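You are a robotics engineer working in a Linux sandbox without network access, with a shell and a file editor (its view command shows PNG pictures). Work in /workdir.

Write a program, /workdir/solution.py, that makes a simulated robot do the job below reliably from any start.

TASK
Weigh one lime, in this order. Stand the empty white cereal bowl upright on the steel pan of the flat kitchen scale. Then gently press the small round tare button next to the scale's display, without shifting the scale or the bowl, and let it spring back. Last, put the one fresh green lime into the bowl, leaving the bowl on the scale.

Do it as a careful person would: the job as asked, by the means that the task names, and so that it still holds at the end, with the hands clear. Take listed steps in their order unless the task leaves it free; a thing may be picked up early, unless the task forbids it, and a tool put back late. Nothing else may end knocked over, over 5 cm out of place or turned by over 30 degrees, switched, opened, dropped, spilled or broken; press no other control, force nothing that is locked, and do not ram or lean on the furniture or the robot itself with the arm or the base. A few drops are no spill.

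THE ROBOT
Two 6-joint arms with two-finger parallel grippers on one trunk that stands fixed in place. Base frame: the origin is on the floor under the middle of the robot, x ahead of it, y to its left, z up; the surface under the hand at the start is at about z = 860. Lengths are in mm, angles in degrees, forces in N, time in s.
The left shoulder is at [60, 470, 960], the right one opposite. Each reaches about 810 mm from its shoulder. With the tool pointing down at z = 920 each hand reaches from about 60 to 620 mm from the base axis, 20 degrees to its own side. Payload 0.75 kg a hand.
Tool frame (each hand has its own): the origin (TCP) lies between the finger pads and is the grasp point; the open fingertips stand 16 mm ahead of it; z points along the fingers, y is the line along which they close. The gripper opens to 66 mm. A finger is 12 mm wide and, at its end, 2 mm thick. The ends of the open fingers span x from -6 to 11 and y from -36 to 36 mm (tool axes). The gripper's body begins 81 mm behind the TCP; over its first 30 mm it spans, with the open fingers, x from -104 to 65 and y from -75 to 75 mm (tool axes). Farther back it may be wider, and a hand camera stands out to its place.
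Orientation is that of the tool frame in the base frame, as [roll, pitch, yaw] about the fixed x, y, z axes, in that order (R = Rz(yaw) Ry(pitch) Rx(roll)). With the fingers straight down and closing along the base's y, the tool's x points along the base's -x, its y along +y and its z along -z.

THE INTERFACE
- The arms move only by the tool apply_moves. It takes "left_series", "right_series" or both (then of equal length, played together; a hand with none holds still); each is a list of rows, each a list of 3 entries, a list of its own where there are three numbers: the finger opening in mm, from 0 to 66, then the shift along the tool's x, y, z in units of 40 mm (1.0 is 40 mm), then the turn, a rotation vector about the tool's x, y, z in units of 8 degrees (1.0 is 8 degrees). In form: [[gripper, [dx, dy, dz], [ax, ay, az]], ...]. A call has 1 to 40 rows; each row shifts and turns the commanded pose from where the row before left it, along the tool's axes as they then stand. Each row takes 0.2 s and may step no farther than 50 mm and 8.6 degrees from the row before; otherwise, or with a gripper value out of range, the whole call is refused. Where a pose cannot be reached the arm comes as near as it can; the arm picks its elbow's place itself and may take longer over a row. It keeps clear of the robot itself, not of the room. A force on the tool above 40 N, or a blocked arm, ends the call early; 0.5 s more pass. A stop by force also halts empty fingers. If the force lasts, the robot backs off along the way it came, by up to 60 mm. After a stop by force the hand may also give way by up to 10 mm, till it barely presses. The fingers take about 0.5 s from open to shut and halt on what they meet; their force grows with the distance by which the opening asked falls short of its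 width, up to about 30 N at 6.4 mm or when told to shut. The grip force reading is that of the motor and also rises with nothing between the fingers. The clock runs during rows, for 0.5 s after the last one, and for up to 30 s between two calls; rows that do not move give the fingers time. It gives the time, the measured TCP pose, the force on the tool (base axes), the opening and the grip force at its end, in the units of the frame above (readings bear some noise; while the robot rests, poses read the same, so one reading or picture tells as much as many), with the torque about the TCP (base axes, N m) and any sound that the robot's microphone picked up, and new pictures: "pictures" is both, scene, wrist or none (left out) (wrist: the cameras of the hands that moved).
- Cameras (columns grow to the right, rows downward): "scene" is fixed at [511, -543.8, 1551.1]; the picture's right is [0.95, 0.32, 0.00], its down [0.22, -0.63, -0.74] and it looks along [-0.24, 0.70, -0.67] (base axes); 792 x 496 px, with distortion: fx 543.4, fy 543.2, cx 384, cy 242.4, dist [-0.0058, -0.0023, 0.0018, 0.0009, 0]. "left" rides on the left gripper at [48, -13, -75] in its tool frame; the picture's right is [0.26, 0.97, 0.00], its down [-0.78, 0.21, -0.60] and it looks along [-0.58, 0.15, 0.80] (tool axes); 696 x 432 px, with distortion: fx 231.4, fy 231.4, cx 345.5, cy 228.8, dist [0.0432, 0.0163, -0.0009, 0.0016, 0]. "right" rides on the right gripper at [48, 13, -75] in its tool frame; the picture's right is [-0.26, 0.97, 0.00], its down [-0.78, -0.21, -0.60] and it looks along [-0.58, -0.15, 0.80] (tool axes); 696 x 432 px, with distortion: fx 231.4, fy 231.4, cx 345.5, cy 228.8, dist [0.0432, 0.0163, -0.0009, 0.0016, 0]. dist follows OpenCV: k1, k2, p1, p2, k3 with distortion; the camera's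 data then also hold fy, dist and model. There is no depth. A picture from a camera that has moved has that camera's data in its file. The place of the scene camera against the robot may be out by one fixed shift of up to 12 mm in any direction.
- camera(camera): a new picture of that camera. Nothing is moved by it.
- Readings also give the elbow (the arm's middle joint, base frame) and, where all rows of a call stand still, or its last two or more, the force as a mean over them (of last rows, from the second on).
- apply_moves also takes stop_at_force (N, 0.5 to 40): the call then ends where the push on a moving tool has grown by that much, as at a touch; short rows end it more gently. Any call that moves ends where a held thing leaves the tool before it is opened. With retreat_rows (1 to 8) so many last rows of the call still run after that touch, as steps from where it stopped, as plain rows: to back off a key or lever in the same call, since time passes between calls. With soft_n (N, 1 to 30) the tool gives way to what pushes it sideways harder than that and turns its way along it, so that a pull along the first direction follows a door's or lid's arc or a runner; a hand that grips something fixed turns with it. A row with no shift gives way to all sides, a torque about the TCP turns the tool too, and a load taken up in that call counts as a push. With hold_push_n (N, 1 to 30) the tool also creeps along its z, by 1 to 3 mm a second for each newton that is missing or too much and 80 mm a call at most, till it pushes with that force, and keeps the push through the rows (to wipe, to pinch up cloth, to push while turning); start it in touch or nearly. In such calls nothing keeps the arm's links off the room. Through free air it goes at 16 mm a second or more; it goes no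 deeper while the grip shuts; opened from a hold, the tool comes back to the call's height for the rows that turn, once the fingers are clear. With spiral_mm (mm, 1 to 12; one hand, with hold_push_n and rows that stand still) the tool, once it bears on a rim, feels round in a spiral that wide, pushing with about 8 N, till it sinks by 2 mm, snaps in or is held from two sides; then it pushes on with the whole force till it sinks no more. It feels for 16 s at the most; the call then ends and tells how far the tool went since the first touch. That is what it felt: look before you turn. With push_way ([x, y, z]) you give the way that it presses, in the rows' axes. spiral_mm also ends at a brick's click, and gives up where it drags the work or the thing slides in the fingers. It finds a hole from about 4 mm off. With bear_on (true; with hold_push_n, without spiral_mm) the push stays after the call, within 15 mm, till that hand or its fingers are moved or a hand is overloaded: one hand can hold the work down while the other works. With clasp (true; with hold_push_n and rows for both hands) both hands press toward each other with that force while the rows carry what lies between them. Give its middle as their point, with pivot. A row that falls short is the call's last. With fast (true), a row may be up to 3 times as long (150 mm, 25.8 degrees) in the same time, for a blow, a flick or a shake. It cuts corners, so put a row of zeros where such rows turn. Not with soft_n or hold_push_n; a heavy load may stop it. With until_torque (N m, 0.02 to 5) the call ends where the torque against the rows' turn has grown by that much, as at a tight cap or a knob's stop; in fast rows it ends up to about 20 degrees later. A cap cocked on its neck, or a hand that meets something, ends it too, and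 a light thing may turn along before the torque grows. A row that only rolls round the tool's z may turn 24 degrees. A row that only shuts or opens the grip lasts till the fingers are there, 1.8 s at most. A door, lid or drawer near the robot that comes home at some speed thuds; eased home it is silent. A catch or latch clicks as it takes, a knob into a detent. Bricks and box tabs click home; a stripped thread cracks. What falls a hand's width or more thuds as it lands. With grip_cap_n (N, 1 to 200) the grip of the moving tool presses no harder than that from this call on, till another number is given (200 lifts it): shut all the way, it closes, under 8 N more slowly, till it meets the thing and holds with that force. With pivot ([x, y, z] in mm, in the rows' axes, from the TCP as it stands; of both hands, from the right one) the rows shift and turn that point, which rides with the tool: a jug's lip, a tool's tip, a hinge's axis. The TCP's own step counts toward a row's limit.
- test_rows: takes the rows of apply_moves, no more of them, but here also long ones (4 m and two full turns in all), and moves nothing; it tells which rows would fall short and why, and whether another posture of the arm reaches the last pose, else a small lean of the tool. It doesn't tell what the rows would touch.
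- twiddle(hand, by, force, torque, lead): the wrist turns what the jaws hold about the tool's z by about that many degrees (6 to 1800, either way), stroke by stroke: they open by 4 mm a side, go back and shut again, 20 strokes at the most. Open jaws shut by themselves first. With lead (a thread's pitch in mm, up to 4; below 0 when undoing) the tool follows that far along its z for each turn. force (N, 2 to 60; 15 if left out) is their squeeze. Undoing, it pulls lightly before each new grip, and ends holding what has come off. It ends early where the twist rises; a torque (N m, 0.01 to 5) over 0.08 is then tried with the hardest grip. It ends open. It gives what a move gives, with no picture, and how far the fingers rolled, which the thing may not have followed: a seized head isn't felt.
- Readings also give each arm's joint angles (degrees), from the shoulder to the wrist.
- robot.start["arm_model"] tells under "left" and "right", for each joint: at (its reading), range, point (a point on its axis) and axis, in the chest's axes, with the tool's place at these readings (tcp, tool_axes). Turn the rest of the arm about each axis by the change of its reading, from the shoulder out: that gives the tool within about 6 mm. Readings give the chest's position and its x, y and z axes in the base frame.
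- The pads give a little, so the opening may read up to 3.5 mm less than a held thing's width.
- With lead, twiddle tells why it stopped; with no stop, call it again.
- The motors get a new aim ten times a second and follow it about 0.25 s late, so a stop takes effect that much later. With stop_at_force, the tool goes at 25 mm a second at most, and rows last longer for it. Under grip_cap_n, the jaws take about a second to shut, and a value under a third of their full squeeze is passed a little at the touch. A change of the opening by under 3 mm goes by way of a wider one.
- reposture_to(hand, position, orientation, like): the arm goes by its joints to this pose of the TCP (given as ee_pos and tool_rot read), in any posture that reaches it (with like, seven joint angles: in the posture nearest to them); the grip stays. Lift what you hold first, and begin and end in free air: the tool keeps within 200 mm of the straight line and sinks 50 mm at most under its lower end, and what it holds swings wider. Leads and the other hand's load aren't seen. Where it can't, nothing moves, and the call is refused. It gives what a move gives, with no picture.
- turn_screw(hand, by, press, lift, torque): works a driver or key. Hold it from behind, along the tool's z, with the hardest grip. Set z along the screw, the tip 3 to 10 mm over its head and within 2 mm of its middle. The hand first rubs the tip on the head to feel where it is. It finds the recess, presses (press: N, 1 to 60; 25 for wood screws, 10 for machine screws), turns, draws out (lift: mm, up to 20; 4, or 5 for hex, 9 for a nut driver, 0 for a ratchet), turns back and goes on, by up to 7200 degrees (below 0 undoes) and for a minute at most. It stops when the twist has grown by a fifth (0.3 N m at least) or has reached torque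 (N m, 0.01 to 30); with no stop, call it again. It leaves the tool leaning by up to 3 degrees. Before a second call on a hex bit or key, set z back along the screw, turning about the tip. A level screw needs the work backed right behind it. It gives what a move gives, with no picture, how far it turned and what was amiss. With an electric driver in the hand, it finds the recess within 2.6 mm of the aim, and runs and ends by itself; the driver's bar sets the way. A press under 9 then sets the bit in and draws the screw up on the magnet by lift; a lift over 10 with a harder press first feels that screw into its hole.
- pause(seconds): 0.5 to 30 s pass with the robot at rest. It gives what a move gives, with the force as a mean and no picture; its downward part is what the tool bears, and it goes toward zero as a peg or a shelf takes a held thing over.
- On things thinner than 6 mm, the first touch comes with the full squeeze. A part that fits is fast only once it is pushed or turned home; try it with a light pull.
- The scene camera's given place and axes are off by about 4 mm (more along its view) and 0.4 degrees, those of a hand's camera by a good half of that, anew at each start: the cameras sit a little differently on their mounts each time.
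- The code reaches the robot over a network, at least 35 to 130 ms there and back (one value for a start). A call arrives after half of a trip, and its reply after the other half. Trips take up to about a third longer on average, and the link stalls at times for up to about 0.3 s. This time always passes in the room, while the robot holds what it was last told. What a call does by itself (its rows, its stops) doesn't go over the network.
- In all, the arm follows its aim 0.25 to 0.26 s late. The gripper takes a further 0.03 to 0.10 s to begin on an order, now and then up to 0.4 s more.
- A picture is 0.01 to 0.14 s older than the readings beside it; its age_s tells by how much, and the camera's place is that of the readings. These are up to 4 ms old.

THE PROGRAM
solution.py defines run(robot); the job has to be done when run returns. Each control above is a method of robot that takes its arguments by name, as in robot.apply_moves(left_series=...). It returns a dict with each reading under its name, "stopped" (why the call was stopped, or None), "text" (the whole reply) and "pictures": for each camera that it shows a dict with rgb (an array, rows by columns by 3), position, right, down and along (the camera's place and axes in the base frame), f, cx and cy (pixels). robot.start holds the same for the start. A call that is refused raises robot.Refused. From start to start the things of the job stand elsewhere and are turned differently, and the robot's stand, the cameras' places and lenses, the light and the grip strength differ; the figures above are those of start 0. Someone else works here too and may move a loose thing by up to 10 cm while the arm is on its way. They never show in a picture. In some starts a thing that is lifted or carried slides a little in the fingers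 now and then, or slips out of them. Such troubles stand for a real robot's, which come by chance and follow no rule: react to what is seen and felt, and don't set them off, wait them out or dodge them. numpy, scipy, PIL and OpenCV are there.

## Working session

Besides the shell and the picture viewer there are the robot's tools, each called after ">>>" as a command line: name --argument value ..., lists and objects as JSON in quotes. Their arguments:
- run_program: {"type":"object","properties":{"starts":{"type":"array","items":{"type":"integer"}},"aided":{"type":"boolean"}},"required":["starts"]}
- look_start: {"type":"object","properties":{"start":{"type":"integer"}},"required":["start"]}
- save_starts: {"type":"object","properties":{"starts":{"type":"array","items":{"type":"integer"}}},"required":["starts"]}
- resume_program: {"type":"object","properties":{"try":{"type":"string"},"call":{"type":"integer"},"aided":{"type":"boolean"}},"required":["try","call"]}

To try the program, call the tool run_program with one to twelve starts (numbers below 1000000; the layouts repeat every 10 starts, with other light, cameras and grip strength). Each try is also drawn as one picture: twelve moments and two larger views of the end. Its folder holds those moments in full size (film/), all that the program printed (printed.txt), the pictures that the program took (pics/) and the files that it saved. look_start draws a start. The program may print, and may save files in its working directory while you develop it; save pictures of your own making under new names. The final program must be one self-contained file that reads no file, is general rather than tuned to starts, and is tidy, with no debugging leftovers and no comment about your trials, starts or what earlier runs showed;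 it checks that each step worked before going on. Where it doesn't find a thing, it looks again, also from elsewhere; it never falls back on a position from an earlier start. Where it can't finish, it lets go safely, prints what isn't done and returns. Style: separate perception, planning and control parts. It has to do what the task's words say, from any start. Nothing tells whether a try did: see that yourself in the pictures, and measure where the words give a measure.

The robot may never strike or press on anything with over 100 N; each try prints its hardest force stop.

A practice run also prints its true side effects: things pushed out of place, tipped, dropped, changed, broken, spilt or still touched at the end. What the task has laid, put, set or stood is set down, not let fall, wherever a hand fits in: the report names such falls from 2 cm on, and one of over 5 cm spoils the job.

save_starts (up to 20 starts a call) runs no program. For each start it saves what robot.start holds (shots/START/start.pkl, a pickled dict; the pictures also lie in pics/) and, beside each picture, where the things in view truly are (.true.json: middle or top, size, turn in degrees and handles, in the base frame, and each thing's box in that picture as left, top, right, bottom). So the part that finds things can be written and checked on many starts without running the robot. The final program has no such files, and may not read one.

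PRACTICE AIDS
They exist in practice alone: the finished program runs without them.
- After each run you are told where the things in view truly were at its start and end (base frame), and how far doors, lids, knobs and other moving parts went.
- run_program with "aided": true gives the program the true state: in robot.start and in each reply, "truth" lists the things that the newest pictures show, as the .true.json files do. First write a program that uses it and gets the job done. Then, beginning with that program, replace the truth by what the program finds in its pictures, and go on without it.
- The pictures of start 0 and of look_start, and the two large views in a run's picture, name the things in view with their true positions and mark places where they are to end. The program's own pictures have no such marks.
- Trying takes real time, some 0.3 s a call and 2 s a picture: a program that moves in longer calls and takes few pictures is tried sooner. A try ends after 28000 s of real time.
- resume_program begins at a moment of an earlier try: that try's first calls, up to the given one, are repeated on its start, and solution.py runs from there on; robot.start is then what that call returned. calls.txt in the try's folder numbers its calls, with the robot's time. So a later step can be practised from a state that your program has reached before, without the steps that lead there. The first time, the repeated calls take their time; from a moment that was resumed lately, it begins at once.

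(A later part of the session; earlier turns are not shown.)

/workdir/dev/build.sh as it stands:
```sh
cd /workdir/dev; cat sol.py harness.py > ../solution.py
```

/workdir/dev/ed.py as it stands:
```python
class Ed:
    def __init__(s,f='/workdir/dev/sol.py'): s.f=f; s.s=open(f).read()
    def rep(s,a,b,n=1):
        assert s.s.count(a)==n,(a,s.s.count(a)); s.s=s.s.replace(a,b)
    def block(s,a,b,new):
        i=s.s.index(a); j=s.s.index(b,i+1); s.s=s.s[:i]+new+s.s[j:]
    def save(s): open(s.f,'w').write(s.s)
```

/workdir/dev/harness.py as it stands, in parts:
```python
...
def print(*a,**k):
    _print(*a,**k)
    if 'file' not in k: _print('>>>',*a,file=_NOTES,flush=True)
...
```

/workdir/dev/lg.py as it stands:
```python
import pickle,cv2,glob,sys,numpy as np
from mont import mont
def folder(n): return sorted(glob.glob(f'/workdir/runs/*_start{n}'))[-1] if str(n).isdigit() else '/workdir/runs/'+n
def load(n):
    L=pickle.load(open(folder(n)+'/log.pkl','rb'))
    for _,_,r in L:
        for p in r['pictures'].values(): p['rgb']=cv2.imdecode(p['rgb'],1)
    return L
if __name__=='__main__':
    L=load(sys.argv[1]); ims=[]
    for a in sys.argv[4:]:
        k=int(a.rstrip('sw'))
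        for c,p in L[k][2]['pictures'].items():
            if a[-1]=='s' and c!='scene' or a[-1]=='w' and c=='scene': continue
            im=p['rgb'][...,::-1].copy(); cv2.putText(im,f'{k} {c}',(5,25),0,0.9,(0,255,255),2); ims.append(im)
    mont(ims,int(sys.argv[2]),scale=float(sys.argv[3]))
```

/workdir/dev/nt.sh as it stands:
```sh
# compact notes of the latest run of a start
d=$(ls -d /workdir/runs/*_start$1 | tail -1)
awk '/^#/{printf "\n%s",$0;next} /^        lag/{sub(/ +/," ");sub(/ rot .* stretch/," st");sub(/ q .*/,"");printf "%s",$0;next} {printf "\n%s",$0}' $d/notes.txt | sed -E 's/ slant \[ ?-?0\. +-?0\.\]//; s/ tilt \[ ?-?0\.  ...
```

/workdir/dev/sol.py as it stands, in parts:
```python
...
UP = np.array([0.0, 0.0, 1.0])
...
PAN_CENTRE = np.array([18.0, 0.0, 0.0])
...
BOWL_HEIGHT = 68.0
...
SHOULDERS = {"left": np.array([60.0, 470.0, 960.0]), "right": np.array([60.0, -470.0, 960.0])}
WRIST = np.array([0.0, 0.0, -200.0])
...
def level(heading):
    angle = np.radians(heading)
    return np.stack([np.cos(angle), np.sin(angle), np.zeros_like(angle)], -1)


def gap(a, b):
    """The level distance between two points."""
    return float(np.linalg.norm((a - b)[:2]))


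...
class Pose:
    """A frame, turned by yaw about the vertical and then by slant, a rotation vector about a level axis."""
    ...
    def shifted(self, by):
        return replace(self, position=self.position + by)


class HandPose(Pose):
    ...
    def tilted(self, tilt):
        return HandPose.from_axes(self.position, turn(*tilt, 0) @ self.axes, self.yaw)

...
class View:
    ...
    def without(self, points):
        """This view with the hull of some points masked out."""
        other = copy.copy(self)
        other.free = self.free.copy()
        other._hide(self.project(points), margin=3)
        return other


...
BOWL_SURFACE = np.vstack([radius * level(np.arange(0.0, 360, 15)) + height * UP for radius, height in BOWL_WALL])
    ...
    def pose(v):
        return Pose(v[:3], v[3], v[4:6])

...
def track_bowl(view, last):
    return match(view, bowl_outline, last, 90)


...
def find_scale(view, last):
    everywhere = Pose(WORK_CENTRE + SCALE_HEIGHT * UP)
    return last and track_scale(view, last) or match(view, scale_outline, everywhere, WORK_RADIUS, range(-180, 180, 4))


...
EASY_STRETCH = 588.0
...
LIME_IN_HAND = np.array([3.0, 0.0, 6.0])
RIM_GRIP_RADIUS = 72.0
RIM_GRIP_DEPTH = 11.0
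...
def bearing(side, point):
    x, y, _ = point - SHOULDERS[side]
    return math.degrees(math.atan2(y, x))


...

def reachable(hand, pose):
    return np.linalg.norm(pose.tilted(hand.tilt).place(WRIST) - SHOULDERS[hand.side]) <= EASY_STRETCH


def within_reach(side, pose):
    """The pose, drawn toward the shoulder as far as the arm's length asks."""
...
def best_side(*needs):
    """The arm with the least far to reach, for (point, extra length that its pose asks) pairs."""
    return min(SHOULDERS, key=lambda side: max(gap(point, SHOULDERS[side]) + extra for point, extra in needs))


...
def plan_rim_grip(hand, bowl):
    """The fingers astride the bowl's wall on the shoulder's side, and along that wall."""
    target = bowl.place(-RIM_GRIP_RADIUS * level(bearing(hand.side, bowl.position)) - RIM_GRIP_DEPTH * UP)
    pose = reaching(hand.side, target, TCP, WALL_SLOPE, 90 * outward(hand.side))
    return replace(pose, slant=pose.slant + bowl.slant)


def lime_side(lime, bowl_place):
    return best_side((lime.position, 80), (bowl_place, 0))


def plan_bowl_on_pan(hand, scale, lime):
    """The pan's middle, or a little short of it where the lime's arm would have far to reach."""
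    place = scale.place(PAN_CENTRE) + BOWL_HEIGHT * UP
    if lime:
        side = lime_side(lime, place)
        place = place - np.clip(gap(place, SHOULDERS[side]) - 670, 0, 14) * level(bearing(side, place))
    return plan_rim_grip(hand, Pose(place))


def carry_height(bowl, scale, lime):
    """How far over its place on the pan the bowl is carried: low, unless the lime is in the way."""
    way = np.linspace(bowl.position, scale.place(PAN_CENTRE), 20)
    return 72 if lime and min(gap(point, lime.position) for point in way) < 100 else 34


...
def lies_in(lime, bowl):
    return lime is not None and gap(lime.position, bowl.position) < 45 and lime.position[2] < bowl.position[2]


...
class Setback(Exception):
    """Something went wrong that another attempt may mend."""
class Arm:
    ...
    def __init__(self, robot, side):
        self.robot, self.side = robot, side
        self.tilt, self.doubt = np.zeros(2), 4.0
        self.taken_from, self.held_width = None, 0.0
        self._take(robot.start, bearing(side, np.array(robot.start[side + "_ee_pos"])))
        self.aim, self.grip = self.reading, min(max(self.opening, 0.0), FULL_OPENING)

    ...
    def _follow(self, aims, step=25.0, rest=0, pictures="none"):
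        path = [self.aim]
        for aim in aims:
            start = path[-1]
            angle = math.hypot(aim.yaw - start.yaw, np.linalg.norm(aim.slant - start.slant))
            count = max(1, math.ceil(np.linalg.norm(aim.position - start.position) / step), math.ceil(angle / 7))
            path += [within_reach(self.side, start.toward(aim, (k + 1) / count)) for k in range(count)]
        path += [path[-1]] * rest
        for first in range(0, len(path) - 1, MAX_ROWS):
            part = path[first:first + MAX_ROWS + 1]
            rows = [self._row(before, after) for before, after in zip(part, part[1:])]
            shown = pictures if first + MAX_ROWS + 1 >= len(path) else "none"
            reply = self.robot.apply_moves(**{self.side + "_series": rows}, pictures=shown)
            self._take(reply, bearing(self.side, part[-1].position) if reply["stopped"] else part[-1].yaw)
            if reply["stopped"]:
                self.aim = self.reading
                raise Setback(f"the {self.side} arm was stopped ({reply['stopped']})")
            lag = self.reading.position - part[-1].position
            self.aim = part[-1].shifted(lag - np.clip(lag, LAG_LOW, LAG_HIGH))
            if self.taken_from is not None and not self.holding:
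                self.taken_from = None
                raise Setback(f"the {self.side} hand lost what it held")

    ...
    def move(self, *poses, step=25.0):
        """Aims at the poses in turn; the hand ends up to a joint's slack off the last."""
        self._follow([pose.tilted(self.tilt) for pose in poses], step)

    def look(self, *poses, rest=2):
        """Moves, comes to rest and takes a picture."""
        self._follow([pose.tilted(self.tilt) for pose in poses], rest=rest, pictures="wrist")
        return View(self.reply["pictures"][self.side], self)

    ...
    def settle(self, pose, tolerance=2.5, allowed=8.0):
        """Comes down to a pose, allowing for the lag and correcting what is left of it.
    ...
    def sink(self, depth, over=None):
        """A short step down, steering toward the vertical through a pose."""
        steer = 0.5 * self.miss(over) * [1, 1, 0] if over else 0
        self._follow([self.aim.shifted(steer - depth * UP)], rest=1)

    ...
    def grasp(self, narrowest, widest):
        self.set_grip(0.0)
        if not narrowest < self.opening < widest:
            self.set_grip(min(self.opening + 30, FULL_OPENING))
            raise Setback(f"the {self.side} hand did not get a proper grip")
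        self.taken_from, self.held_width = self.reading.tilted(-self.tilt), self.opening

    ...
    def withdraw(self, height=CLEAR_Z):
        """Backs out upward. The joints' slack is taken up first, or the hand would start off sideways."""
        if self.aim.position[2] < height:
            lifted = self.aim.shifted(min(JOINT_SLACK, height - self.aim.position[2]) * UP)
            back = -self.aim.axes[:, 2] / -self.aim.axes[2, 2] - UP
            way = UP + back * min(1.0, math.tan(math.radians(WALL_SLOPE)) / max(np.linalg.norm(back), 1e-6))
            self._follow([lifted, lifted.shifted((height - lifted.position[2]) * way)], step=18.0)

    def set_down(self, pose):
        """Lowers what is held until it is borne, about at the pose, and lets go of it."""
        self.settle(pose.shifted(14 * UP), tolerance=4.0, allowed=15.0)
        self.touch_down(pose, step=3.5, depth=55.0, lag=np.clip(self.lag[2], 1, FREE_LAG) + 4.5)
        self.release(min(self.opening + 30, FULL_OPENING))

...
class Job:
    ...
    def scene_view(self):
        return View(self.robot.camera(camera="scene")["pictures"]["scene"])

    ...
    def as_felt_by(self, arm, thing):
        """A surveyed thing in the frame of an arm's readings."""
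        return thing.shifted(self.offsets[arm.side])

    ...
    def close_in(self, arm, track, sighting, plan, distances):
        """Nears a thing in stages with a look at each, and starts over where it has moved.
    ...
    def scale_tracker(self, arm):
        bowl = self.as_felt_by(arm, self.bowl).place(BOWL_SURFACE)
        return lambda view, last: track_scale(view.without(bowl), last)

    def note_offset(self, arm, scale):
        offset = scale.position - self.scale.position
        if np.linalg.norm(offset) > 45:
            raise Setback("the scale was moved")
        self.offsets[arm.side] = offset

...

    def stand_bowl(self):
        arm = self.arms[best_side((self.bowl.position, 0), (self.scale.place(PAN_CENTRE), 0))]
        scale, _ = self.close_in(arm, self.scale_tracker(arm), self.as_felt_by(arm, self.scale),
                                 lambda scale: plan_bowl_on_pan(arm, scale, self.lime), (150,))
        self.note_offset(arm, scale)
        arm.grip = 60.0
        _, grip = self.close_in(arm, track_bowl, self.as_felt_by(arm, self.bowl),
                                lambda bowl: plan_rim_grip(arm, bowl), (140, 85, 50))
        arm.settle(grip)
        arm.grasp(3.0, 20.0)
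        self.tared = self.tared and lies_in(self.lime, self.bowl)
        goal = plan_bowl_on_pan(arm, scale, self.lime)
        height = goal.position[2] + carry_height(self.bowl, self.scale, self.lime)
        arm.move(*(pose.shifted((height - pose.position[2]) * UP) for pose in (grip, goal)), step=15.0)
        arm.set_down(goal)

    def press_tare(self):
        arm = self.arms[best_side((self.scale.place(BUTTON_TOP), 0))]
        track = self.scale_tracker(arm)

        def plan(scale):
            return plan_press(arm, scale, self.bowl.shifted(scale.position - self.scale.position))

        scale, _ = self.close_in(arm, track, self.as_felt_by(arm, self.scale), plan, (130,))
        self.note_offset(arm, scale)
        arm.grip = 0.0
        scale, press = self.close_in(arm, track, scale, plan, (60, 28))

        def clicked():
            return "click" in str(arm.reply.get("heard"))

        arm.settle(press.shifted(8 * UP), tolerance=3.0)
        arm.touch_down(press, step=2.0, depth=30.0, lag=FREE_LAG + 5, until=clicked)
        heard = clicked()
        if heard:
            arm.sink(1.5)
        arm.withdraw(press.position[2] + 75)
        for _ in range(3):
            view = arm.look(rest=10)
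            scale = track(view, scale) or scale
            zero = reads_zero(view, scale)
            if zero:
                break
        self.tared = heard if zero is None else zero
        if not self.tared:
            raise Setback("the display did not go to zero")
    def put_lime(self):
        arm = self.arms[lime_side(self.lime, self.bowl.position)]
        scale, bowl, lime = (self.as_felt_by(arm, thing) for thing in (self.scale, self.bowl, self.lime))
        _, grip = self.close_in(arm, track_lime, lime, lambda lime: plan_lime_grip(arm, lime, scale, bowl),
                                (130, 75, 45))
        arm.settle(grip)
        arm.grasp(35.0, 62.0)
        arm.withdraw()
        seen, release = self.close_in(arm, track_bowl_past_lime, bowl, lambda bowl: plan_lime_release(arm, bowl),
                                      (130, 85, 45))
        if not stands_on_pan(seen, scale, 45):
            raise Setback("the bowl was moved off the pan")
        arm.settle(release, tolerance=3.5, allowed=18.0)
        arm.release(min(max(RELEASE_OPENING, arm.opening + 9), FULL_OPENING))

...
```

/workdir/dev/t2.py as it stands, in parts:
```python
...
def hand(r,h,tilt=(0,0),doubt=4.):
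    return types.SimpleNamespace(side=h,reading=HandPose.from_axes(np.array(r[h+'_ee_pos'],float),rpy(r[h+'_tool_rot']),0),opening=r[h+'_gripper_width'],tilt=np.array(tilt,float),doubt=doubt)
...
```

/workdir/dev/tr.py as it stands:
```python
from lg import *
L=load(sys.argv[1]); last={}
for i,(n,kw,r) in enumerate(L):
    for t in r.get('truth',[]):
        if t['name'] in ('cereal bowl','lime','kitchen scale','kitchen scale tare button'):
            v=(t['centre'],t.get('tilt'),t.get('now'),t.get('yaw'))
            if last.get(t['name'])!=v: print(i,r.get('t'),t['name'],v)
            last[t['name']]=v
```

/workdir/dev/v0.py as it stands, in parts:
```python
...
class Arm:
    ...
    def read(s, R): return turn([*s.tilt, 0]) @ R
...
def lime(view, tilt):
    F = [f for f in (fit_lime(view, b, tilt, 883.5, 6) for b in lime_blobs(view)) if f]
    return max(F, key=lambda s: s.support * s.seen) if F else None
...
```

```bash
cd /workdir/dev && sh nt.sh 0; python3 tr.py 0; python3 an.py 006
```

```text
#1 t3.3 l n13 [267.3, 317.4, 1118.8] F[8.8, -7.8, 5.6] w66.0/0.1 lag [ 2.3 -2.6 -1.2] st 441
#2 t6.5 r n13 [265.5, -317.9, 1118.6] F[8.9, 8.7, 8.8] w65.9/0.1 lag [ 0.5 2.1 -1.4] st 441
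#3 tNone {'camera': 'scene'} ['scene'] 
 find_scale_and_bowl: [526.7 35.8 885.5] yaw 0.0 sup 1.00 seen 1.00 (3.2s)
 find_scale_and_bowl: [487.8 238.2 935.5] yaw -0.0 sup 0.84 seen 1.00 (3.2s)
 find_lime: [ 419.2 -162.8 891.6] yaw 11.8 sup 0.98 seen 1.00 (0.2s)
#4 t13.7 l n14 [443.5, 114.1, 1084.2] F[-13.3, 12.0, -7.9] w66.0/0.1 ['left'] lag [-1.5 4.1 0.7] st 554
 track_scale: [535.2 39.4 879.2] yaw 2.6 tilt [-1.4 1.7] sup 1.00 seen 0.91 (0.4s)
#5 t16.7 l n10 [389.5, 295.1, 1044.9] F[11.5, -7.3, 5.2] w59.9/0.1 ['left'] lag [-0.6 -2.3 -4.9] st 415
 track_bowl: [492.5 239.6 931.3] yaw 0.0 tilt [-1.3 1.4] sup 0.91 seen 0.87 (0.2s)
#6 t18.6 l n5 [403.2, 286.1, 1006.0] F[2.1, 0.6, 6.9] w59.9/0.0 ['left'] lag [-0.1 -1. 5.8] st 395
 track_bowl: [492.4 239.2 930.4] yaw -0.0 tilt [-1.4 1.3] sup 0.96 seen 0.83 (0.2s)
#7 t20.4 l n4 [414.9, 280.5, 971.4] F[1.4, -1.1, 5.7] w59.9/0.0 ['left'] lag [ 1.1 -0.7 5. ] st 387
 track_bowl: [482.6 290.7 929.8] yaw -0.0 tilt [-1.3 1.4] sup 1.00 seen 0.53 (0.2s)
#8 t22.1 l n4 [403.9, 285.3, 1015.0] F[0.6, -1.5, -8.1] w59.9/0.1 lag [ -0.8 -1.8 -10. ] st 411
#9 t23.7 l n5 [374.8, 335.7, 1047.1] F[10.9, -6.5, 2.9] w59.9/0.1 ['left'] lag [ 2.6 -1.8 -3.3] st 391
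 track_bowl: [484. 291.7 931.4] yaw -0.0 tilt [-1.4 1.2] sup 0.96 seen 0.88 (0.2s)
#10 t25.5 l n5 [390.0, 331.0, 1005.4] F[-0.1, -1.4, 7.1] w59.9/0.0 ['left'] lag [-0.8 0.1 5.1] st 371
 track_bowl: [484.4 292.1 930.4] yaw -0.0 tilt [-1.6 1.2] sup 0.96 seen 0.83 (0.2s)
#11 t27.2 l n4 [401.6, 326.9, 971.2] F[0.9, 0.1, 5.9] w59.9/0.0 ['left'] lag [-0.6 0.3 4.8] st 361
 track_bowl: [484.5 291.9 929.9] yaw -0.0 tilt [-1.8 1.1] sup 0.97 seen 0.78 (0.2s)
#12 t29.1 l n5 [418.8, 318.5, 920.2] F[1.9, -0.7, 6.8] w59.9/0.1 lag [ 0. -1. 6.1] st 352
#13 t30.7 l n3 [417.7, 318.4, 917.3] F[-2.8, -0.2, 1.7] w10.6/29.8 lag [-1.1 -1.1 3.2] st 352
#14 t35.5 l n21 [489.3, 80.5, 965.0] F[-16.6, 15.9, -7.3] w10.6/30.1 lag [-0.9 1.9 -5.2] st 549
#15 t36.5 l n2 [491.7, 78.2, 955.8] F[2.7, -1.7, 4.0] w10.6/30.1 lag [0.7 1.4 0.3] st 545
#16 t37.2 l n1 [490.7, 78.3, 949.8] F[2.5, -1.5, 3.7] w10.6/29.6 lag [ 1.2 1.1 -0.1] st 542
#17 t38.3 l n2 [490.8, 78.5, 946.0] F[2.8, -2.8, 3.3] w10.6/30.4 lag [ 1.5 1.2 -0.4] st 541
#18 t39.2 l n2 [489.8, 78.5, 941.6] F[3.3, -1.2, 3.1] w10.6/29.6 lag [ 0.9 1.1 -1.3] st 539
#19 t40.2 l n2 [489.8, 78.5, 939.2] F[1.4, -1.5, 2.5] w10.6/30.5 lag [ 0.7 1. -0.2] st 538
#20 t41.2 l n2 [489.5, 78.7, 935.7] F[2.9, -2.4, 3.5] w10.6/30.3 lag [ 0.2 1.2 -0.2] st 537
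#21 t42.2 l n2 [489.9, 78.2, 934.2] F[1.7, -1.4, 6.5] w10.6/30.2 lag [0.2 0.7 1.8] st 537
#22 t43.2 l n2 [490.6, 77.5, 934.0] F[3.3, -1.9, 7.5] w10.6/30.2 lag [ 0.8 -0.2 5.1] st 535
#23 t44.2 l n2 [490.7, 76.8, 932.8] F[7.6, -7.3, 12.2] w10.5/30.1 lag [ 1.1 -1.5 7.4] st 534
#24 t45.6 l n3 [490.0, 76.8, 929.7] F[0.2, -0.3, 4.7] w40.3/0.2 lag [ 0.4 -1.5 4.3] st 534
#25 t47.6 l n7 [471.6, 95.6, 1002.6] F[0.1, -0.5, -8.5] w40.3/0.0 lag [ -0.5 -2. -22.4] st 547
#26 t50.8 l n13 [268.0, 318.4, 1118.1] F[8.6, -6.5, 6.5] w66.0/0.0 lag [ 3. -1.6 -1.9] st 440
#27 tNone {'camera': 'scene'} ['scene'] 
 track_scale: [526.8 33.8 886.3] yaw -0.5 sup 0.99 seen 0.83 (0.3s)
 find_scale_and_bowl: [526.8 33.8 886.3] yaw -0.5 sup 0.99 seen 0.83 (0.9s)
 find_scale_and_bowl: [547. 33.3 954.3] yaw 0.0 sup 0.97 seen 1.00 (0.9s)
 find_lime: [ 419.3 -163.2 892.3] yaw 12.0 sup 1.00 seen 1.00 (0.2s)
#28 t55.8 r n15 [407.5, -60.8, 1030.1] F[-11.7, -15.9, -6.5] w65.9/0.0 ['right'] lag [-2.3 -4.2 2.5] st 531
 track_scale: [527.2 26.6 878. ] yaw 1.6 tilt [-4.3 0.5] sup 0.90 seen 0.70 (0.3s)
#29 t58.0 r n6 [427.8, -49.5, 957.7] F[-11.5, -16.1, -3.4] w0.0/24.2 ['right'] lag [-1.2 -2.8 3.2] st 531
 track_scale: [527. 26.5 875.1] yaw 1.7 tilt [-4.3 0.2] sup 0.88 seen 0.62 (0.3s)
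#30 t59.9 r n4 [434.8, -40.1, 927.6] F[-13.6, -18.3, -2.0] w0.0/23.7 ['right'] lag [-1.9 -2.2 5.7] st 531
 track_scale: [526.8 26.3 874. ] yaw 1.7 tilt [-4.2 -0.1] sup 0.85 seen 0.50 (0.3s)
#31 t61.5 r n3 [442.7, -30.0, 901.8] F[-14.8, -17.4, -0.5] w0.0/23.7 lag [-2.6 -2.1 4.7] st 537
#32 t62.5 r n2 [444.4, -28.3, 900.7] F[-2.5, -4.5, 3.0] w0.0/23.0 lag [-1.2 -0.3 5.6] st 536
#33 t63.5 r n2 [445.6, -27.9, 899.8] F[5.0, 4.3, 5.8] w0.0/23.9 lag [0.5 1. 6.7] st 535
#34 t64.5 r n2 [445.1, -28.3, 897.1] F[6.6, 6.7, 5.2] w0.0/24.2 lag [1.1 1.7 6. ] st 533
#35 t65.5 r n2 [444.6, -29.3, 894.6] F[5.9, 6.6, 5.4] w0.0/23.4 lag [1.4 1.7 5.5] st 531
#36 t66.5 r n2 [444.5, -29.2, 892.4] F[10.3, 11.0, 7.9] w0.0/23.1 ['heard: click'] lag [1.9 2.2 5.3] st 530
#37 t67.5 r n2 [444.6, -29.2, 892.2] F[13.4, 14.7, 9.6] w0.0/23.4 lag [2. 2.2 6.6] st 530
#38 t69.3 r n6 [428.1, -45.1, 949.4] F[-0.7, -2.6, -8.0] w0.0/24.1 lag [ 0.3 -1. -20.5] st 536
#39 t71.9 r n10 [428.4, -44.8, 951.9] F[0.4, 0.3, -8.2] w0.0/23.2 ['right'] lag [ 0.6 -0.7 -18. ] st 536
 track_scale: [526.9 25.7 875.1] yaw 1.4 tilt [-4.3 -0.2] sup 0.90 seen 0.55 (0.4s)
 reads_zero: True
#40 t73.7 r n4 [422.2, -50.3, 1005.8] F[-1.3, -2.0, -9.0] w0.0/23.4 lag [ 1.5 -0. -19.2] st 551
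#41 t77.1 r n14 [266.7, -317.9, 1118.7] F[9.1, 8.5, 7.3] w65.6/0.1 lag [ 1.7 2.1 -1.3] st 445
#42 tNone {'camera': 'scene'} ['scene'] 
 track_scale: [526.9 33.9 886.3] yaw -0.6 sup 1.00 seen 0.83 (0.3s)
 find_scale_and_bowl: [526.9 33.9 886.3] yaw -0.6 sup 1.00 seen 0.83 (1.0s)
 find_scale_and_bowl: [547. 33.3 954.3] yaw 0.0 sup 0.98 seen 1.00 (1.0s)
 find_lime: [ 419.3 -163.2 892.3] yaw 12.1 sup 1.00 seen 1.00 (0.2s)
#43 t82.2 r n14 [406.5, -185.3, 1019.3] F[-13.7, -12.5, -6.4] w65.6/0.0 ['right'] lag [-1.6 -3.4 0.2] st 504
 track_lime: [ 418.4 -171.9 883.5] yaw 29.5 tilt [-4.2 -0.1] sup 1.00 seen 1.00 (0.2s)
#44 t84.4 r n5 [412.7, -177.7, 970.3] F[2.0, 1.6, 5.4] w65.6/0.2 ['right'] lag [ 0.3 -0. 6.2] st 484
 track_lime: [ 419. -173.4 882.4] yaw 31.2 tilt [-4.2 -0.1] sup 0.92 seen 1.00 (0.2s)
#45 t86.4 r n4 [415.5, -174.7, 940.9] F[3.2, 3.0, 6.9] w65.6/0.0 ['right'] lag [-0.6 1.7 7.5] st 475
 track_lime: [ 419.5 -173.4 881.1] yaw 31.5 tilt [-4.2 -0.1] sup 0.92 seen 1.00 (0.2s)
#46 t88.5 r n5 [421.4, -171.5, 886.1] F[-0.6, -0.6, 4.2] w65.6/0.1 lag [-0.6 2.6 6.2] st 464
#47 t90.4 r n3 [421.8, -172.0, 885.6] F[-2.5, -2.1, 6.1] w43.1/29.7 lag [-0.2 2.1 5.7] st 464
#48 t92.8 r n9 [410.0, -177.2, 1009.1] F[-0.5, -2.1, -9.6] w43.1/29.7 lag [ 0.8 -1.2 -15.9] st 511
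 plan_lime_release: [544. 21.1 926.7] yaw -124.5 lean 40
#49 t98.5 r n25 [494.6, -51.0, 1026.6] F[-16.5, -15.7, -6.3] w43.1/29.9 ['right'] lag [-2. -3.2 0.3] st 539
 track_bowl: [548.2 29. 941.3] yaw 0.0 tilt [-4.5 0.1] sup 1.00 seen 0.68 (0.2s)
 plan_lime_release: [544.7 23.9 922. ] yaw -124.4 lean 40
#50 t100.5 r n5 [512.2, -24.6, 987.0] F[-17.7, -17.6, -4.0] w43.1/29.3 ['right'] lag [-1.7 -3.4 -0.1] st 554
 track_bowl: [549.1 28.2 940.7] yaw -0.0 tilt [-4.4 0.2] sup 1.00 seen 0.48 (0.2s)
 plan_lime_release: [545.6 23.1 921.3] yaw -124.5 lean 40
#51 t102.3 r n4 [527.0, -4.3, 955.4] F[-19.7, -19.5, -3.1] w43.1/29.9 ['right'] lag [-2.2 -3.6 -0.4] st 568
 track_bowl: [551.3 28.4 940.1] yaw 0.0 tilt [-4.5 0.8] sup 0.96 seen 0.46 (0.2s)
 plan_lime_release: [547.8 23.3 920.7] yaw -124.6 lean 41
#52 t104.3 r n5 [550.1, 25.7, 921.9] F[-25.0, -25.6, -4.0] w43.1/29.4 lag [ 0.1 -1.2 0.8] st 592
#53 t105.3 r n1 [549.3, 24.8, 913.1] F[19.4, 18.6, 4.4] w43.1/29.8 lag [ 1.6 0.3 -6.7] st 588
#54 t107.0 r n3 [548.5, 24.8, 912.1] F[17.2, 16.7, 3.9] w52.5/0.0 lag [ 0.8 0.3 -7.7] st 588
#55 t109.2 r n7 [531.3, 5.5, 1001.5] F[12.3, 13.2, -1.6] w53.1/0.1 lag [ 0.5 3.4 -23.5] st 593
#56 t116.2 r n32 [268.2, -318.5, 1118.1] F[10.2, 7.9, 8.3] w65.5/0.0 lag [ 3.2 1.5 -1.9] st 447
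#57 tNone {'camera': 'scene'} ['scene'] 
 track_scale: [526.8 33.8 886.3] yaw -0.4 sup 1.00 seen 0.86 (0.3s)
 find_scale_and_bowl: [526.8 33.8 886.3] yaw -0.4 sup 1.00 seen 0.86 (1.0s)
 find_scale_and_bowl: [539.4 24.2 954.3] yaw 0.0 sup 0.99 seen 1.00 (1.0s)
 find_lime: [550.9 36. 917.4] yaw 39.8 sup 1.00 seen 1.00 (0.2s)
>>> Done: the bowl is on the scale, tared, with the lime in it.
0 0.0 cereal bowl ([490.0, 230.0, 894.0], 0, None, -90.0)
0 0.0 kitchen scale tare button ([444.0, -25.0, 879.0], None, -0.0, None)
0 0.0 lime ([423.0, -167.0, 883.0], 0, None, -149.0)
0 0.0 kitchen scale ([530.0, 30.0, 869.0], 0, None, -90.0)
7 20.4 cereal bowl ([483.0, 282.0, 894.0], 0, None, -88.0)
13 30.7 cereal bowl ([487.0, 290.0, 896.0], 3, None, -80.0)
14 35.5 cereal bowl ([546.0, 32.0, 944.0], 2, None, -98.0)
15 36.5 cereal bowl ([549.0, 30.0, 935.0], 3, None, -98.0)
16 37.2 cereal bowl ([548.0, 29.0, 929.0], 3, None, -98.0)
17 38.3 cereal bowl ([548.0, 29.0, 925.0], 3, None, -98.0)
18 39.2 cereal bowl ([547.0, 29.0, 921.0], 3, None, -98.0)
19 40.2 cereal bowl ([547.0, 30.0, 918.0], 3, None, -98.0)
20 41.2 cereal bowl ([546.0, 30.0, 915.0], 3, None, -98.0)
21 42.2 cereal bowl ([547.0, 29.0, 914.0], 3, None, -98.0)
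22 43.2 cereal bowl ([548.0, 28.0, 914.0], 3, None, -98.0)
23 44.2 cereal bowl ([548.0, 28.0, 914.0], 4, None, -98.0)
24 45.6 cereal bowl ([549.0, 27.0, 912.0], 0, None, -98.0)
36 66.5 kitchen scale tare button ([444.0, -25.0, 877.0], None, 2.0, None)
38 69.3 kitchen scale tare button ([444.0, -25.0, 879.0], None, -0.0, None)
47 90.4 lime ([422.0, -165.0, 883.0], 0, None, -149.0)
48 92.8 lime ([410.0, -170.0, 1006.0], 3, None, -148.0)
49 98.5 lime ([494.0, -49.0, 1029.0], 48, None, 57.0)
50 100.5 lime ([512.0, -23.0, 989.0], 48, None, 57.0)
51 102.3 lime ([527.0, -3.0, 958.0], 48, None, 57.0)
52 104.3 lime ([550.0, 27.0, 924.0], 49, None, 57.0)
53 105.3 cereal bowl ([548.0, 25.0, 914.0], 3, None, -98.0)
53 105.3 lime ([549.0, 26.0, 915.0], 48, None, 56.0)
54 107.0 cereal bowl ([542.0, 18.0, 912.0], 0, None, -97.0)
54 107.0 lime ([554.0, 32.0, 910.0], 3, None, 43.0)
55 109.2 cereal bowl ([542.0, 18.0, 912.0], 0, None, -96.0)
55 109.2 lime ([553.0, 31.0, 910.0], 3, None, 44.0)
006_start0 lgrip11 fall2 rgrip43 fall5 off[ 1. -3.] shift11 tilt3 F36 0.85 0.91 0.92 0.98 0.84 None: [] ['True'] lean ['41'] ['click'] []
006_start2 lgrip10 fall1 rgrip42 fall4 off[ 7. -2.] shift0 tilt0 F28 0.92 0.84 0.98 0.87 0.95 None: ['reads_zero'] ['None', 'True'] lean ['18'] ['click'] []
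006_start3 lgrip12 fall1 lgrip43 fall9 off[7. 4.] shift0 tilt0 F35 0.91 0.82 0.93 0.78 0.93 None: [] ['True'] lean ['26'] ['click'] []
006_start4 lgrip10 fall1 rgrip43 fall1 off[ 4. -3.] shift0 tilt0 F34 0.94 0.89 0.97 0.80 0.95 None: ['reads_zero', 'reads_zero', 'reads_zero'] ['None', 'None', 'None'] lean ['18'] ['click'] []
006_start5 lgrip10 fall1 rgrip41 fall8 off[ 3. -1.] shift0 tilt0 F35 0.94 0.88 0.93 0.93 0.93 None: [] ['True'] lean ['28'] ['click'] []
006_start6 lgrip11 fall0 rgrip43 fall6 off[ 4. -2.] shift0 tilt0 F29 0.88 0.84 0.95 0.97 0.91 None: ['reads_zero', 'reads_zero'] ['None', 'None', 'True'] lean ['18'] ['click'] []
```

```bash
cd /workdir/dev && cat > fs.py <<'E'
import sys,glob,re,numpy as np
for d in sorted(glob.glob(f'/workdir/runs/{sys.argv[1]}_start*'),key=lambda s:int(s.split('start')[-1])):
    N=open(d+'/notes.txt').read()
    m=re.findall(r'#\d+ t[\d.]+ ([lr]) n\d+ \[.*?\] F(\[.*?\]).*\n\s+lag .* stretch (\d+)',N)
    v=sorted([(int(s),h,round(float(np.linalg.norm(eval(F))))) for h,F,s in m if int(s)>545])
    best={}
    for s,h,F in v:
        k=(h,s//10); best[k]=max(best.get(k,(0,0)),(F,s))
    print(d.split('/')[-1],' '.join(f'{k[0]}{b[1]}:{b[0]}' for k,b in sorted(best.items())))
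E
python3 fs.py 00[56]
```

```text
006_start0 l549:24 l554:20 r554:25 r568:28 r588:27 r592:36
005_start0 l547:6 l554:24 r547:21 r555:8 r564:28 r578:35 r580:35 r590:32
005_start1 l548:10 l559:26 l563:9 r586:9 r599:31
006_start2 l546:9 l553:27 l564:26 r581:28 r593:7
006_start3 l548:6 l551:26 l565:25 l573:28 l589:35 l592:34
006_start4 l548:8 l551:27 r582:26 r591:34
006_start5 l573:24 l586:30 r569:29 r574:32 r586:35 r593:9
006_start6 l549:22 l551:21 l563:29 r579:10 r582:9 r594:9
```

```bash
cd /workdir/dev && cp sol.py sol_v6.py && cat > e1.py <<'E'
from ed import Ed
e=Ed()
e.rep("RIM_GRIP_RADIUS = 72.0","RIM_GRIP_RADIUS = 74.0")
e.rep('''def reachable(hand, pose):
    return np.linalg.norm(pose.tilted(hand.tilt).place(WRIST) - SHOULDERS[hand.side]) <= EASY_STRETCH
''','''def reachable(hand, pose):
    """Whether the arm stays bent; the friction of a stretched arm reads as force, so an upright hand leaves more."""
    spare = np.interp(np.linalg.norm(pose.slant), (20, 38), (20, 0))
    return np.linalg.norm(pose.tilted(hand.tilt).place(WRIST) - SHOULDERS[hand.side]) <= hand.stretch - spare
''')
e.rep('''def plan_bowl_on_pan(hand, scale, lime):
    """The pan's middle, or a little short of it where the lime's arm would have far to reach."""
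    place = scale.place(PAN_CENTRE) + BOWL_HEIGHT * UP
    if lime:
        side = lime_side(lime, place)
        place = place - np.clip(gap(place, SHOULDERS[side]) - 670, 0, 14) * level(bearing(side, place))
    return plan_rim_grip(hand, Pose(place))
''','''def bowl_place(scale, lime):
    """The pan's middle, or a little short of it where the lime's arm would have far to reach."""
    place = scale.place(PAN_CENTRE) + BOWL_HEIGHT * UP
    if lime:
        side = lime_side(lime, place)
        place = place - np.clip(gap(place, SHOULDERS[side]) - 670, 0, 14) * level(bearing(side, place))
    return Pose(place)
''')
e.rep('''def lime_side(lime, bowl_place):
    return best_side((lime.position, 80), (bowl_place, 0))''','''def lime_side(lime, goal):
    return best_side((lime.position, 80), (goal, 0))''')
e.rep('''        self.tilt, self.doubt = np.zeros(2), 4.0
''','''        self.tilt, self.doubt = np.zeros(2), 4.0
        self.stretch = EASY_STRETCH
''')
e.rep('''                self.aim = self.reading
                raise''','''                self.aim, self.stretch = self.reading, max(self.stretch - 8, EASY_STRETCH - 24)
                raise''')
e.block("    def stand_bowl(self):","    def press_tare",'''    def stand_bowl(self):
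        arm = self.arms[best_side((self.bowl.position, 0), (self.scale.place(PAN_CENTRE), 0))]
        scale, _ = self.close_in(arm, self.scale_tracker(arm), self.as_felt_by(arm, self.scale),
                                 lambda scale: plan_rim_grip(arm, bowl_place(scale, self.lime)), (150,))
        self.note_offset(arm, scale)
        arm.grip = 60.0
        _, grip = self.close_in(arm, track_bowl, self.as_felt_by(arm, self.bowl),
                                lambda bowl: plan_rim_grip(arm, bowl), (140, 85, 50))
        arm.settle(grip)
        arm.grasp(3.0, 20.0)
        self.tared = self.tared and lies_in(self.lime, self.bowl)
        arm.set_down(self.carry_bowl(arm, grip))

    def carry_bowl(self, arm, grip):
        """Brings the bowl over the pan, wherever that is by now, and gives the pose to set it down from."""
        lift = carry_height(self.bowl, self.scale, self.lime)
        for _ in range(4):
            place = bowl_place(self.as_felt_by(arm, self.scale), self.lime)
            goal = plan_rim_grip(arm, place)
            arm.move(*(pose.shifted((goal.position[2] + lift - pose.position[2]) * UP) for pose in (grip, goal)),
                     step=15.0)
            carried = place.shifted(arm.reading.position - goal.position)
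            hidden = carried.shifted(-self.offsets[arm.side]).place(BOWL_SURFACE)
            scale = find_scale(self.scene_view().without(hidden), self.scale)
            if scale is None or gap(scale.position, self.scale.position) < 8:
                seen = track_bowl(arm.look(), carried) or carried
                return goal.shifted(np.clip(carried.position - seen.position, -15, 15) * [1, 1, 0])
            self.scale, grip = scale, goal
        raise Setback("the scale did not hold still")

''')
e.rep('''        if heard:
            arm.sink(1.5)
        arm.withdraw(press.position[2] + 75)
''','''        if heard:
            arm.sink(3.5)
        arm.move(press.shifted(115 * UP))
''')
e.rep("arm.settle(release, tolerance=3.5, allowed=18.0)","arm.settle(release, tolerance=6.5, allowed=18.0)")
e.save()
E
python3 e1.py && sh build.sh && python3 -c "import ast;ast.parse(open('/workdir/solution.py').read())"
```

```text
(no output)
```

>>> run_program --starts '[0,7,8,9,10,11,12,13]' --aided true

```text
start 0: the program ran to its end; ended at 115 s after 59 calls; force stops 0; side effects: none; picture: runs/007_start0/film.png
truly, at the start (base frame, mm): cereal bowl middle [490.0, 230.0, 894.0], turned -90.0 degrees; kitchen scale pan top [548.0, 30.0, 878.0], turned -90.0 degrees; kitchen scale tare button middle [444.0, -25.0, 879.0], slid to -0.0 (shut 0.0, open 2.0); lime middle [423.0, -167.0, 883.0], turned -149.0 degrees; kitchen scale middle [530.0, 30.0, 869.0], turned -90.0 degrees; teaspoon middle [580.0, -110.0, 867.0], turned -5.0 degrees; mug middle [600.0, -220.0, 907.0], turned -130.0 degrees; measuring jug middle [610.0, 400.0, 932.0], turned -120.0 degrees
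truly, at the end (base frame, mm): cereal bowl middle [543.0, 19.0, 912.0], turned -105.0 degrees; kitchen scale tare button middle [444.0, -25.0, 879.0], slid to -0.0 (shut 0.0, open 2.0); lime middle [545.0, 17.0, 913.0], turned 44.0 degrees; mug middle [560.0, -340.0, 907.0], turned -160.0 degrees; measuring jug middle [610.0, 400.0, 932.0], turned -120.0 degrees; mug middle [600.0, -220.0, 907.0], turned -130.0 degrees
truly, parts that move: kitchen scale tare button slides from 0 (shut) to 2 (open) mm: -0 at the start, -0 to 2 on the way, -0 at the end; kettle lid turns from 0 (shut) to 82 (open) degrees: -0 at the start, -0 to -0 on the way, -0 at the end; kettle switch turns from 0 (shut) to 14 (open) degrees: 0 at the start, 0 to 0 on the way, 0 at the end
Done: the bowl is on the scale, tared, with the lime in it.

start 7: the program ran to its end; ended at 95 s after 52 calls; force stops 0; side effects: none; picture: runs/007_start7/film.png
truly, at the start (base frame, mm): cereal bowl middle [440.0, 180.0, 894.0], turned -90.0 degrees; kitchen scale pan top [498.0, -20.0, 878.0], turned -90.0 degrees; kitchen scale tare button middle [394.0, -75.0, 879.0], slid to -0.0 (shut 0.0, open 2.0); lime middle [295.0, -225.0, 883.0], turned -6.0 degrees; kitchen scale middle [480.0, -20.0, 869.0], turned -90.0 degrees; measuring jug middle [560.0, 350.0, 932.0], turned -120.0 degrees; teaspoon middle [530.0, -160.0, 867.0], turned -5.0 degrees; mug middle [550.0, -270.0, 907.0], turned -130.0 degrees; mug middle [510.0, -390.0, 907.0], turned -160.0 degrees
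truly, at the end (base frame, mm): cereal bowl middle [501.0, -23.0, 912.0], turned -100.0 degrees; kitchen scale pan top [498.0, -20.0, 878.0], turned -90.0 degrees; kitchen scale tare button middle [394.0, -75.0, 879.0], slid to -0.0 (shut 0.0, open 2.0); lime middle [506.0, -18.0, 909.0], turned 35.0 degrees; mug middle [510.0, -390.0, 907.0], turned -160.0 degrees; measuring jug middle [560.0, 350.0, 932.0], turned -120.0 degrees; mug middle [550.0, -270.0, 907.0], turned -130.0 degrees; teaspoon middle [530.0, -160.0, 867.0], turned -5.0 degrees; kitchen scale middle [480.0, -20.0, 869.0], turned -90.0 degrees
truly, parts that move: kitchen scale tare button slides from 0 (shut) to 2 (open) mm: -0 at the start, -0 to 2 on the way, -0 at the end
Done: the bowl is on the scale, tared, with the lime in it.

start 8: the program ran to its end; ended at 98 s after 53 calls; force stops 0; side effects: none; picture: runs/007_start8/film.png
truly, at the start (base frame, mm): cereal bowl middle [490.0, 230.0, 894.0], turned -90.0 degrees; kitchen scale pan top [548.0, 30.0, 878.0], turned -90.0 degrees; kitchen scale tare button middle [444.0, -25.0, 879.0], slid to -0.0 (shut 0.0, open 2.0); lime middle [302.0, -168.0, 883.0], turned 123.0 degrees; kitchen scale middle [530.0, 30.0, 869.0], turned -90.0 degrees; teaspoon middle [580.0, -110.0, 867.0], turned -5.0 degrees; mug middle [600.0, -220.0, 907.0], turned -130.0 degrees; mug middle [560.0, -340.0, 907.0], turned -160.0 degrees
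truly, at the end (base frame, mm): cereal bowl middle [542.0, 23.0, 912.0], turned -100.0 degrees; kitchen scale pan top [548.0, 30.0, 878.0], turned -90.0 degrees; kitchen scale tare button middle [444.0, -25.0, 879.0], slid to -0.0 (shut 0.0, open 2.0); lime middle [547.0, 32.0, 909.0], turned -111.0 degrees; mug middle [560.0, -340.0, 907.0], turned -160.0 degrees; measuring jug middle [610.0, 400.0, 932.0], turned -120.0 degrees; mug middle [600.0, -220.0, 907.0], turned -130.0 degrees
truly, parts that move: kitchen scale tare button slides from 0 (shut) to 2 (open) mm: -0 at the start, -0 to 2 on the way, -0 at the end
Done: the bowl is on the scale, tared, with the lime in it.

start 9: the program ran to its end; ended at 124 s after 64 calls; force stops 0; side effects: none; picture: runs/007_start9/film.png
truly, at the start (base frame, mm): cereal bowl middle [440.0, 180.0, 894.0], turned -90.0 degrees; kitchen scale pan top [498.0, -20.0, 878.0], turned -90.0 degrees; kitchen scale tare button middle [394.0, -75.0, 879.0], slid to -0.0 (shut 0.0, open 2.0); lime middle [283.0, -53.0, 883.0], turned -172.0 degrees; kitchen scale middle [480.0, -20.0, 869.0], turned -90.0 degrees; teaspoon middle [530.0, -160.0, 867.0], turned -5.0 degrees; mug middle [550.0, -270.0, 907.0], turned -130.0 degrees; measuring jug middle [560.0, 350.0, 932.0], turned -120.0 degrees; mug middle [510.0, -390.0, 907.0], turned -160.0 degrees
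truly, at the end (base frame, mm): cereal bowl middle [500.0, -19.0, 912.0], turned -97.0 degrees; kitchen scale pan top [498.0, -20.0, 878.0], turned -90.0 degrees; kitchen scale tare button middle [394.0, -75.0, 879.0], slid to -0.0 (shut 0.0, open 2.0); lime middle [498.0, -11.0, 909.0], turned 50.0 degrees; mug middle [510.0, -390.0, 907.0], turned -160.0 degrees; measuring jug middle [560.0, 350.0, 932.0], turned -120.0 degrees; mug middle [550.0, -270.0, 907.0], turned -130.0 degrees; teaspoon middle [530.0, -160.0, 867.0], turned -5.0 degrees; kitchen scale middle [480.0, -20.0, 869.0], turned -90.0 degrees
truly, parts that move: kitchen scale tare button slides from 0 (shut) to 2 (open) mm: -0 at the start, -0 to 2 on the way, -0 at the end
Setback: the left hand did not get a proper grip.
Done: the bowl is on the scale, tared, with the lime in it.

start 10: the program ran to its end; ended at 109 s after 59 calls; force stops 0; side effects: none; picture: runs/007_start10/film.png
truly, at the start (base frame, mm): cereal bowl middle [490.0, 230.0, 894.0], turned -90.0 degrees; kitchen scale pan top [548.0, 30.0, 878.0], turned -90.0 degrees; kitchen scale tare button middle [444.0, -25.0, 879.0], slid to -0.0 (shut 0.0, open 2.0); lime middle [423.0, -167.0, 883.0], turned -149.0 degrees; kitchen scale middle [530.0, 30.0, 869.0], turned -90.0 degrees; teaspoon middle [580.0, -110.0, 867.0], turned -5.0 degrees; mug middle [600.0, -220.0, 907.0], turned -130.0 degrees; measuring jug middle [610.0, 400.0, 932.0], turned -120.0 degrees; mug middle [560.0, -340.0, 907.0], turned -160.0 degrees
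truly, at the end (base frame, mm): cereal bowl middle [549.0, 16.0, 912.0], turned -96.0 degrees; kitchen scale pan top [548.0, 30.0, 878.0], turned -90.0 degrees; kitchen scale tare button middle [444.0, -25.0, 879.0], slid to -0.0 (shut 0.0, open 2.0); lime middle [559.0, 31.0, 910.0], turned 48.0 degrees; mug middle [560.0, -340.0, 907.0], turned -160.0 degrees; measuring jug middle [610.0, 400.0, 932.0], turned -120.0 degrees; mug middle [600.0, -220.0, 907.0], turned -130.0 degrees
truly, parts that move: kitchen scale tare button slides from 0 (shut) to 2 (open) mm: -0 at the start, -0 to 2 on the way, -0 at the end; kettle lid turns from 0 (shut) to 82 (open) degrees: -0 at the start, -0 to -0 on the way, -0 at the end
Done: the bowl is on the scale, tared, with the lime in it.

start 11: the program ran to its end; ended at 111 s after 58 calls; force stops 0; side effects: none; picture: runs/007_start11/film.png
truly, at the start (base frame, mm): cereal bowl middle [440.0, 180.0, 894.0], turned -90.0 degrees; kitchen scale pan top [498.0, -20.0, 878.0], turned -90.0 degrees; kitchen scale tare button middle [394.0, -75.0, 879.0], slid to -0.0 (shut 0.0, open 2.0); lime middle [294.0, -253.0, 883.0], turned 163.0 degrees; kitchen scale middle [480.0, -20.0, 869.0], turned -90.0 degrees; teaspoon middle [530.0, -160.0, 867.0], turned -5.0 degrees; mug middle [550.0, -270.0, 907.0], turned -130.0 degrees; measuring jug middle [560.0, 350.0, 932.0], turned -120.0 degrees; mug middle [510.0, -390.0, 907.0], turned -160.0 degrees
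truly, at the end (base frame, mm): cereal bowl middle [503.0, -20.0, 912.0], turned -90.0 degrees; kitchen scale pan top [498.0, -20.0, 878.0], turned -90.0 degrees; kitchen scale tare button middle [394.0, -75.0, 879.0], slid to -0.0 (shut 0.0, open 2.0); lime middle [512.0, -13.0, 909.0], turned -136.0 degrees; mug middle [510.0, -390.0, 907.0], turned -160.0 degrees; measuring jug middle [560.0, 350.0, 932.0], turned -120.0 degrees; mug middle [550.0, -270.0, 907.0], turned -130.0 degrees; teaspoon middle [530.0, -160.0, 867.0], turned -5.0 degrees; kitchen scale middle [480.0, -20.0, 869.0], turned -90.0 degrees
truly, parts that move: kitchen scale tare button slides from 0 (shut) to 2 (open) mm: -0 at the start, -0 to 2 on the way, -0 at the end; kettle switch turns from 0 (shut) to 14 (open) degrees: 0 at the start, 0 to 0 on the way, 0 at the end
Done: the bowl is on the scale, tared, with the lime in it.

start 12: the program ran to its end; ended at 102 s after 54 calls; force stops 0; side effects: none; picture: runs/007_start12/film.png
truly, at the start (base frame, mm): cereal bowl middle [440.0, 180.0, 894.0], turned -90.0 degrees; kitchen scale pan top [498.0, -20.0, 878.0], turned -90.0 degrees; kitchen scale tare button middle [394.0, -75.0, 879.0], slid to -0.0 (shut 0.0, open 2.0); lime middle [406.0, -253.0, 883.0], turned -101.0 degrees; kitchen scale middle [480.0, -20.0, 869.0], turned -90.0 degrees; teaspoon middle [530.0, -160.0, 867.0], turned -5.0 degrees; mug middle [550.0, -270.0, 907.0], turned -130.0 degrees; measuring jug middle [560.0, 350.0, 932.0], turned -120.0 degrees; mug middle [510.0, -390.0, 907.0], turned -160.0 degrees
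truly, at the end (base frame, mm): cereal bowl middle [500.0, -21.0, 912.0], turned -99.0 degrees; kitchen scale pan top [498.0, -20.0, 878.0], turned -90.0 degrees; kitchen scale tare button middle [394.0, -75.0, 879.0], slid to -0.0 (shut 0.0, open 2.0); lime middle [506.0, -13.0, 909.0], turned 18.0 degrees; mug middle [510.0, -390.0, 907.0], turned -160.0 degrees; measuring jug middle [560.0, 350.0, 932.0], turned -120.0 degrees; mug middle [550.0, -270.0, 907.0], turned -130.0 degrees; teaspoon middle [530.0, -160.0, 867.0], turned -5.0 degrees; kitchen scale middle [480.0, -20.0, 869.0], turned -90.0 degrees
truly, parts that move: kitchen scale tare button slides from 0 (shut) to 2 (open) mm: -0 at the start, -0 to 2 on the way, -0 at the end; kettle lid turns from 0 (shut) to 82 (open) degrees: -0 at the start, -0 to -0 on the way, -0 at the end
Done: the bowl is on the scale, tared, with the lime in it.

start 13: the program ran to its end; ended at 109 s after 54 calls; force stops 0; side effects: none; picture: runs/007_start13/film.png
truly, at the start (base frame, mm): cereal bowl middle [490.0, 230.0, 894.0], turned -90.0 degrees; kitchen scale pan top [548.0, 30.0, 878.0], turned -90.0 degrees; kitchen scale tare button middle [444.0, -25.0, 879.0], slid to -0.0 (shut 0.0, open 2.0); lime middle [282.0, -59.0, 883.0], turned 122.0 degrees; kitchen scale middle [530.0, 30.0, 869.0], turned -90.0 degrees; teaspoon middle [580.0, -110.0, 867.0], turned -5.0 degrees; mug middle [600.0, -220.0, 907.0], turned -130.0 degrees; measuring jug middle [610.0, 400.0, 932.0], turned -120.0 degrees
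truly, at the end (base frame, mm): cereal bowl middle [555.0, 28.0, 912.0], turned -94.0 degrees; kitchen scale tare button middle [444.0, -25.0, 879.0], slid to -0.0 (shut 0.0, open 2.0); lime middle [565.0, 14.0, 909.0], turned -67.0 degrees; mug middle [560.0, -340.0, 907.0], turned -160.0 degrees; measuring jug middle [610.0, 400.0, 932.0], turned -120.0 degrees; mug middle [600.0, -220.0, 907.0], turned -130.0 degrees
truly, parts that move: kitchen scale tare button slides from 0 (shut) to 2 (open) mm: -0 at the start, -0 to 2 on the way, -0 at the end
Done: the bowl is on the scale, tared, with the lime in it.
```

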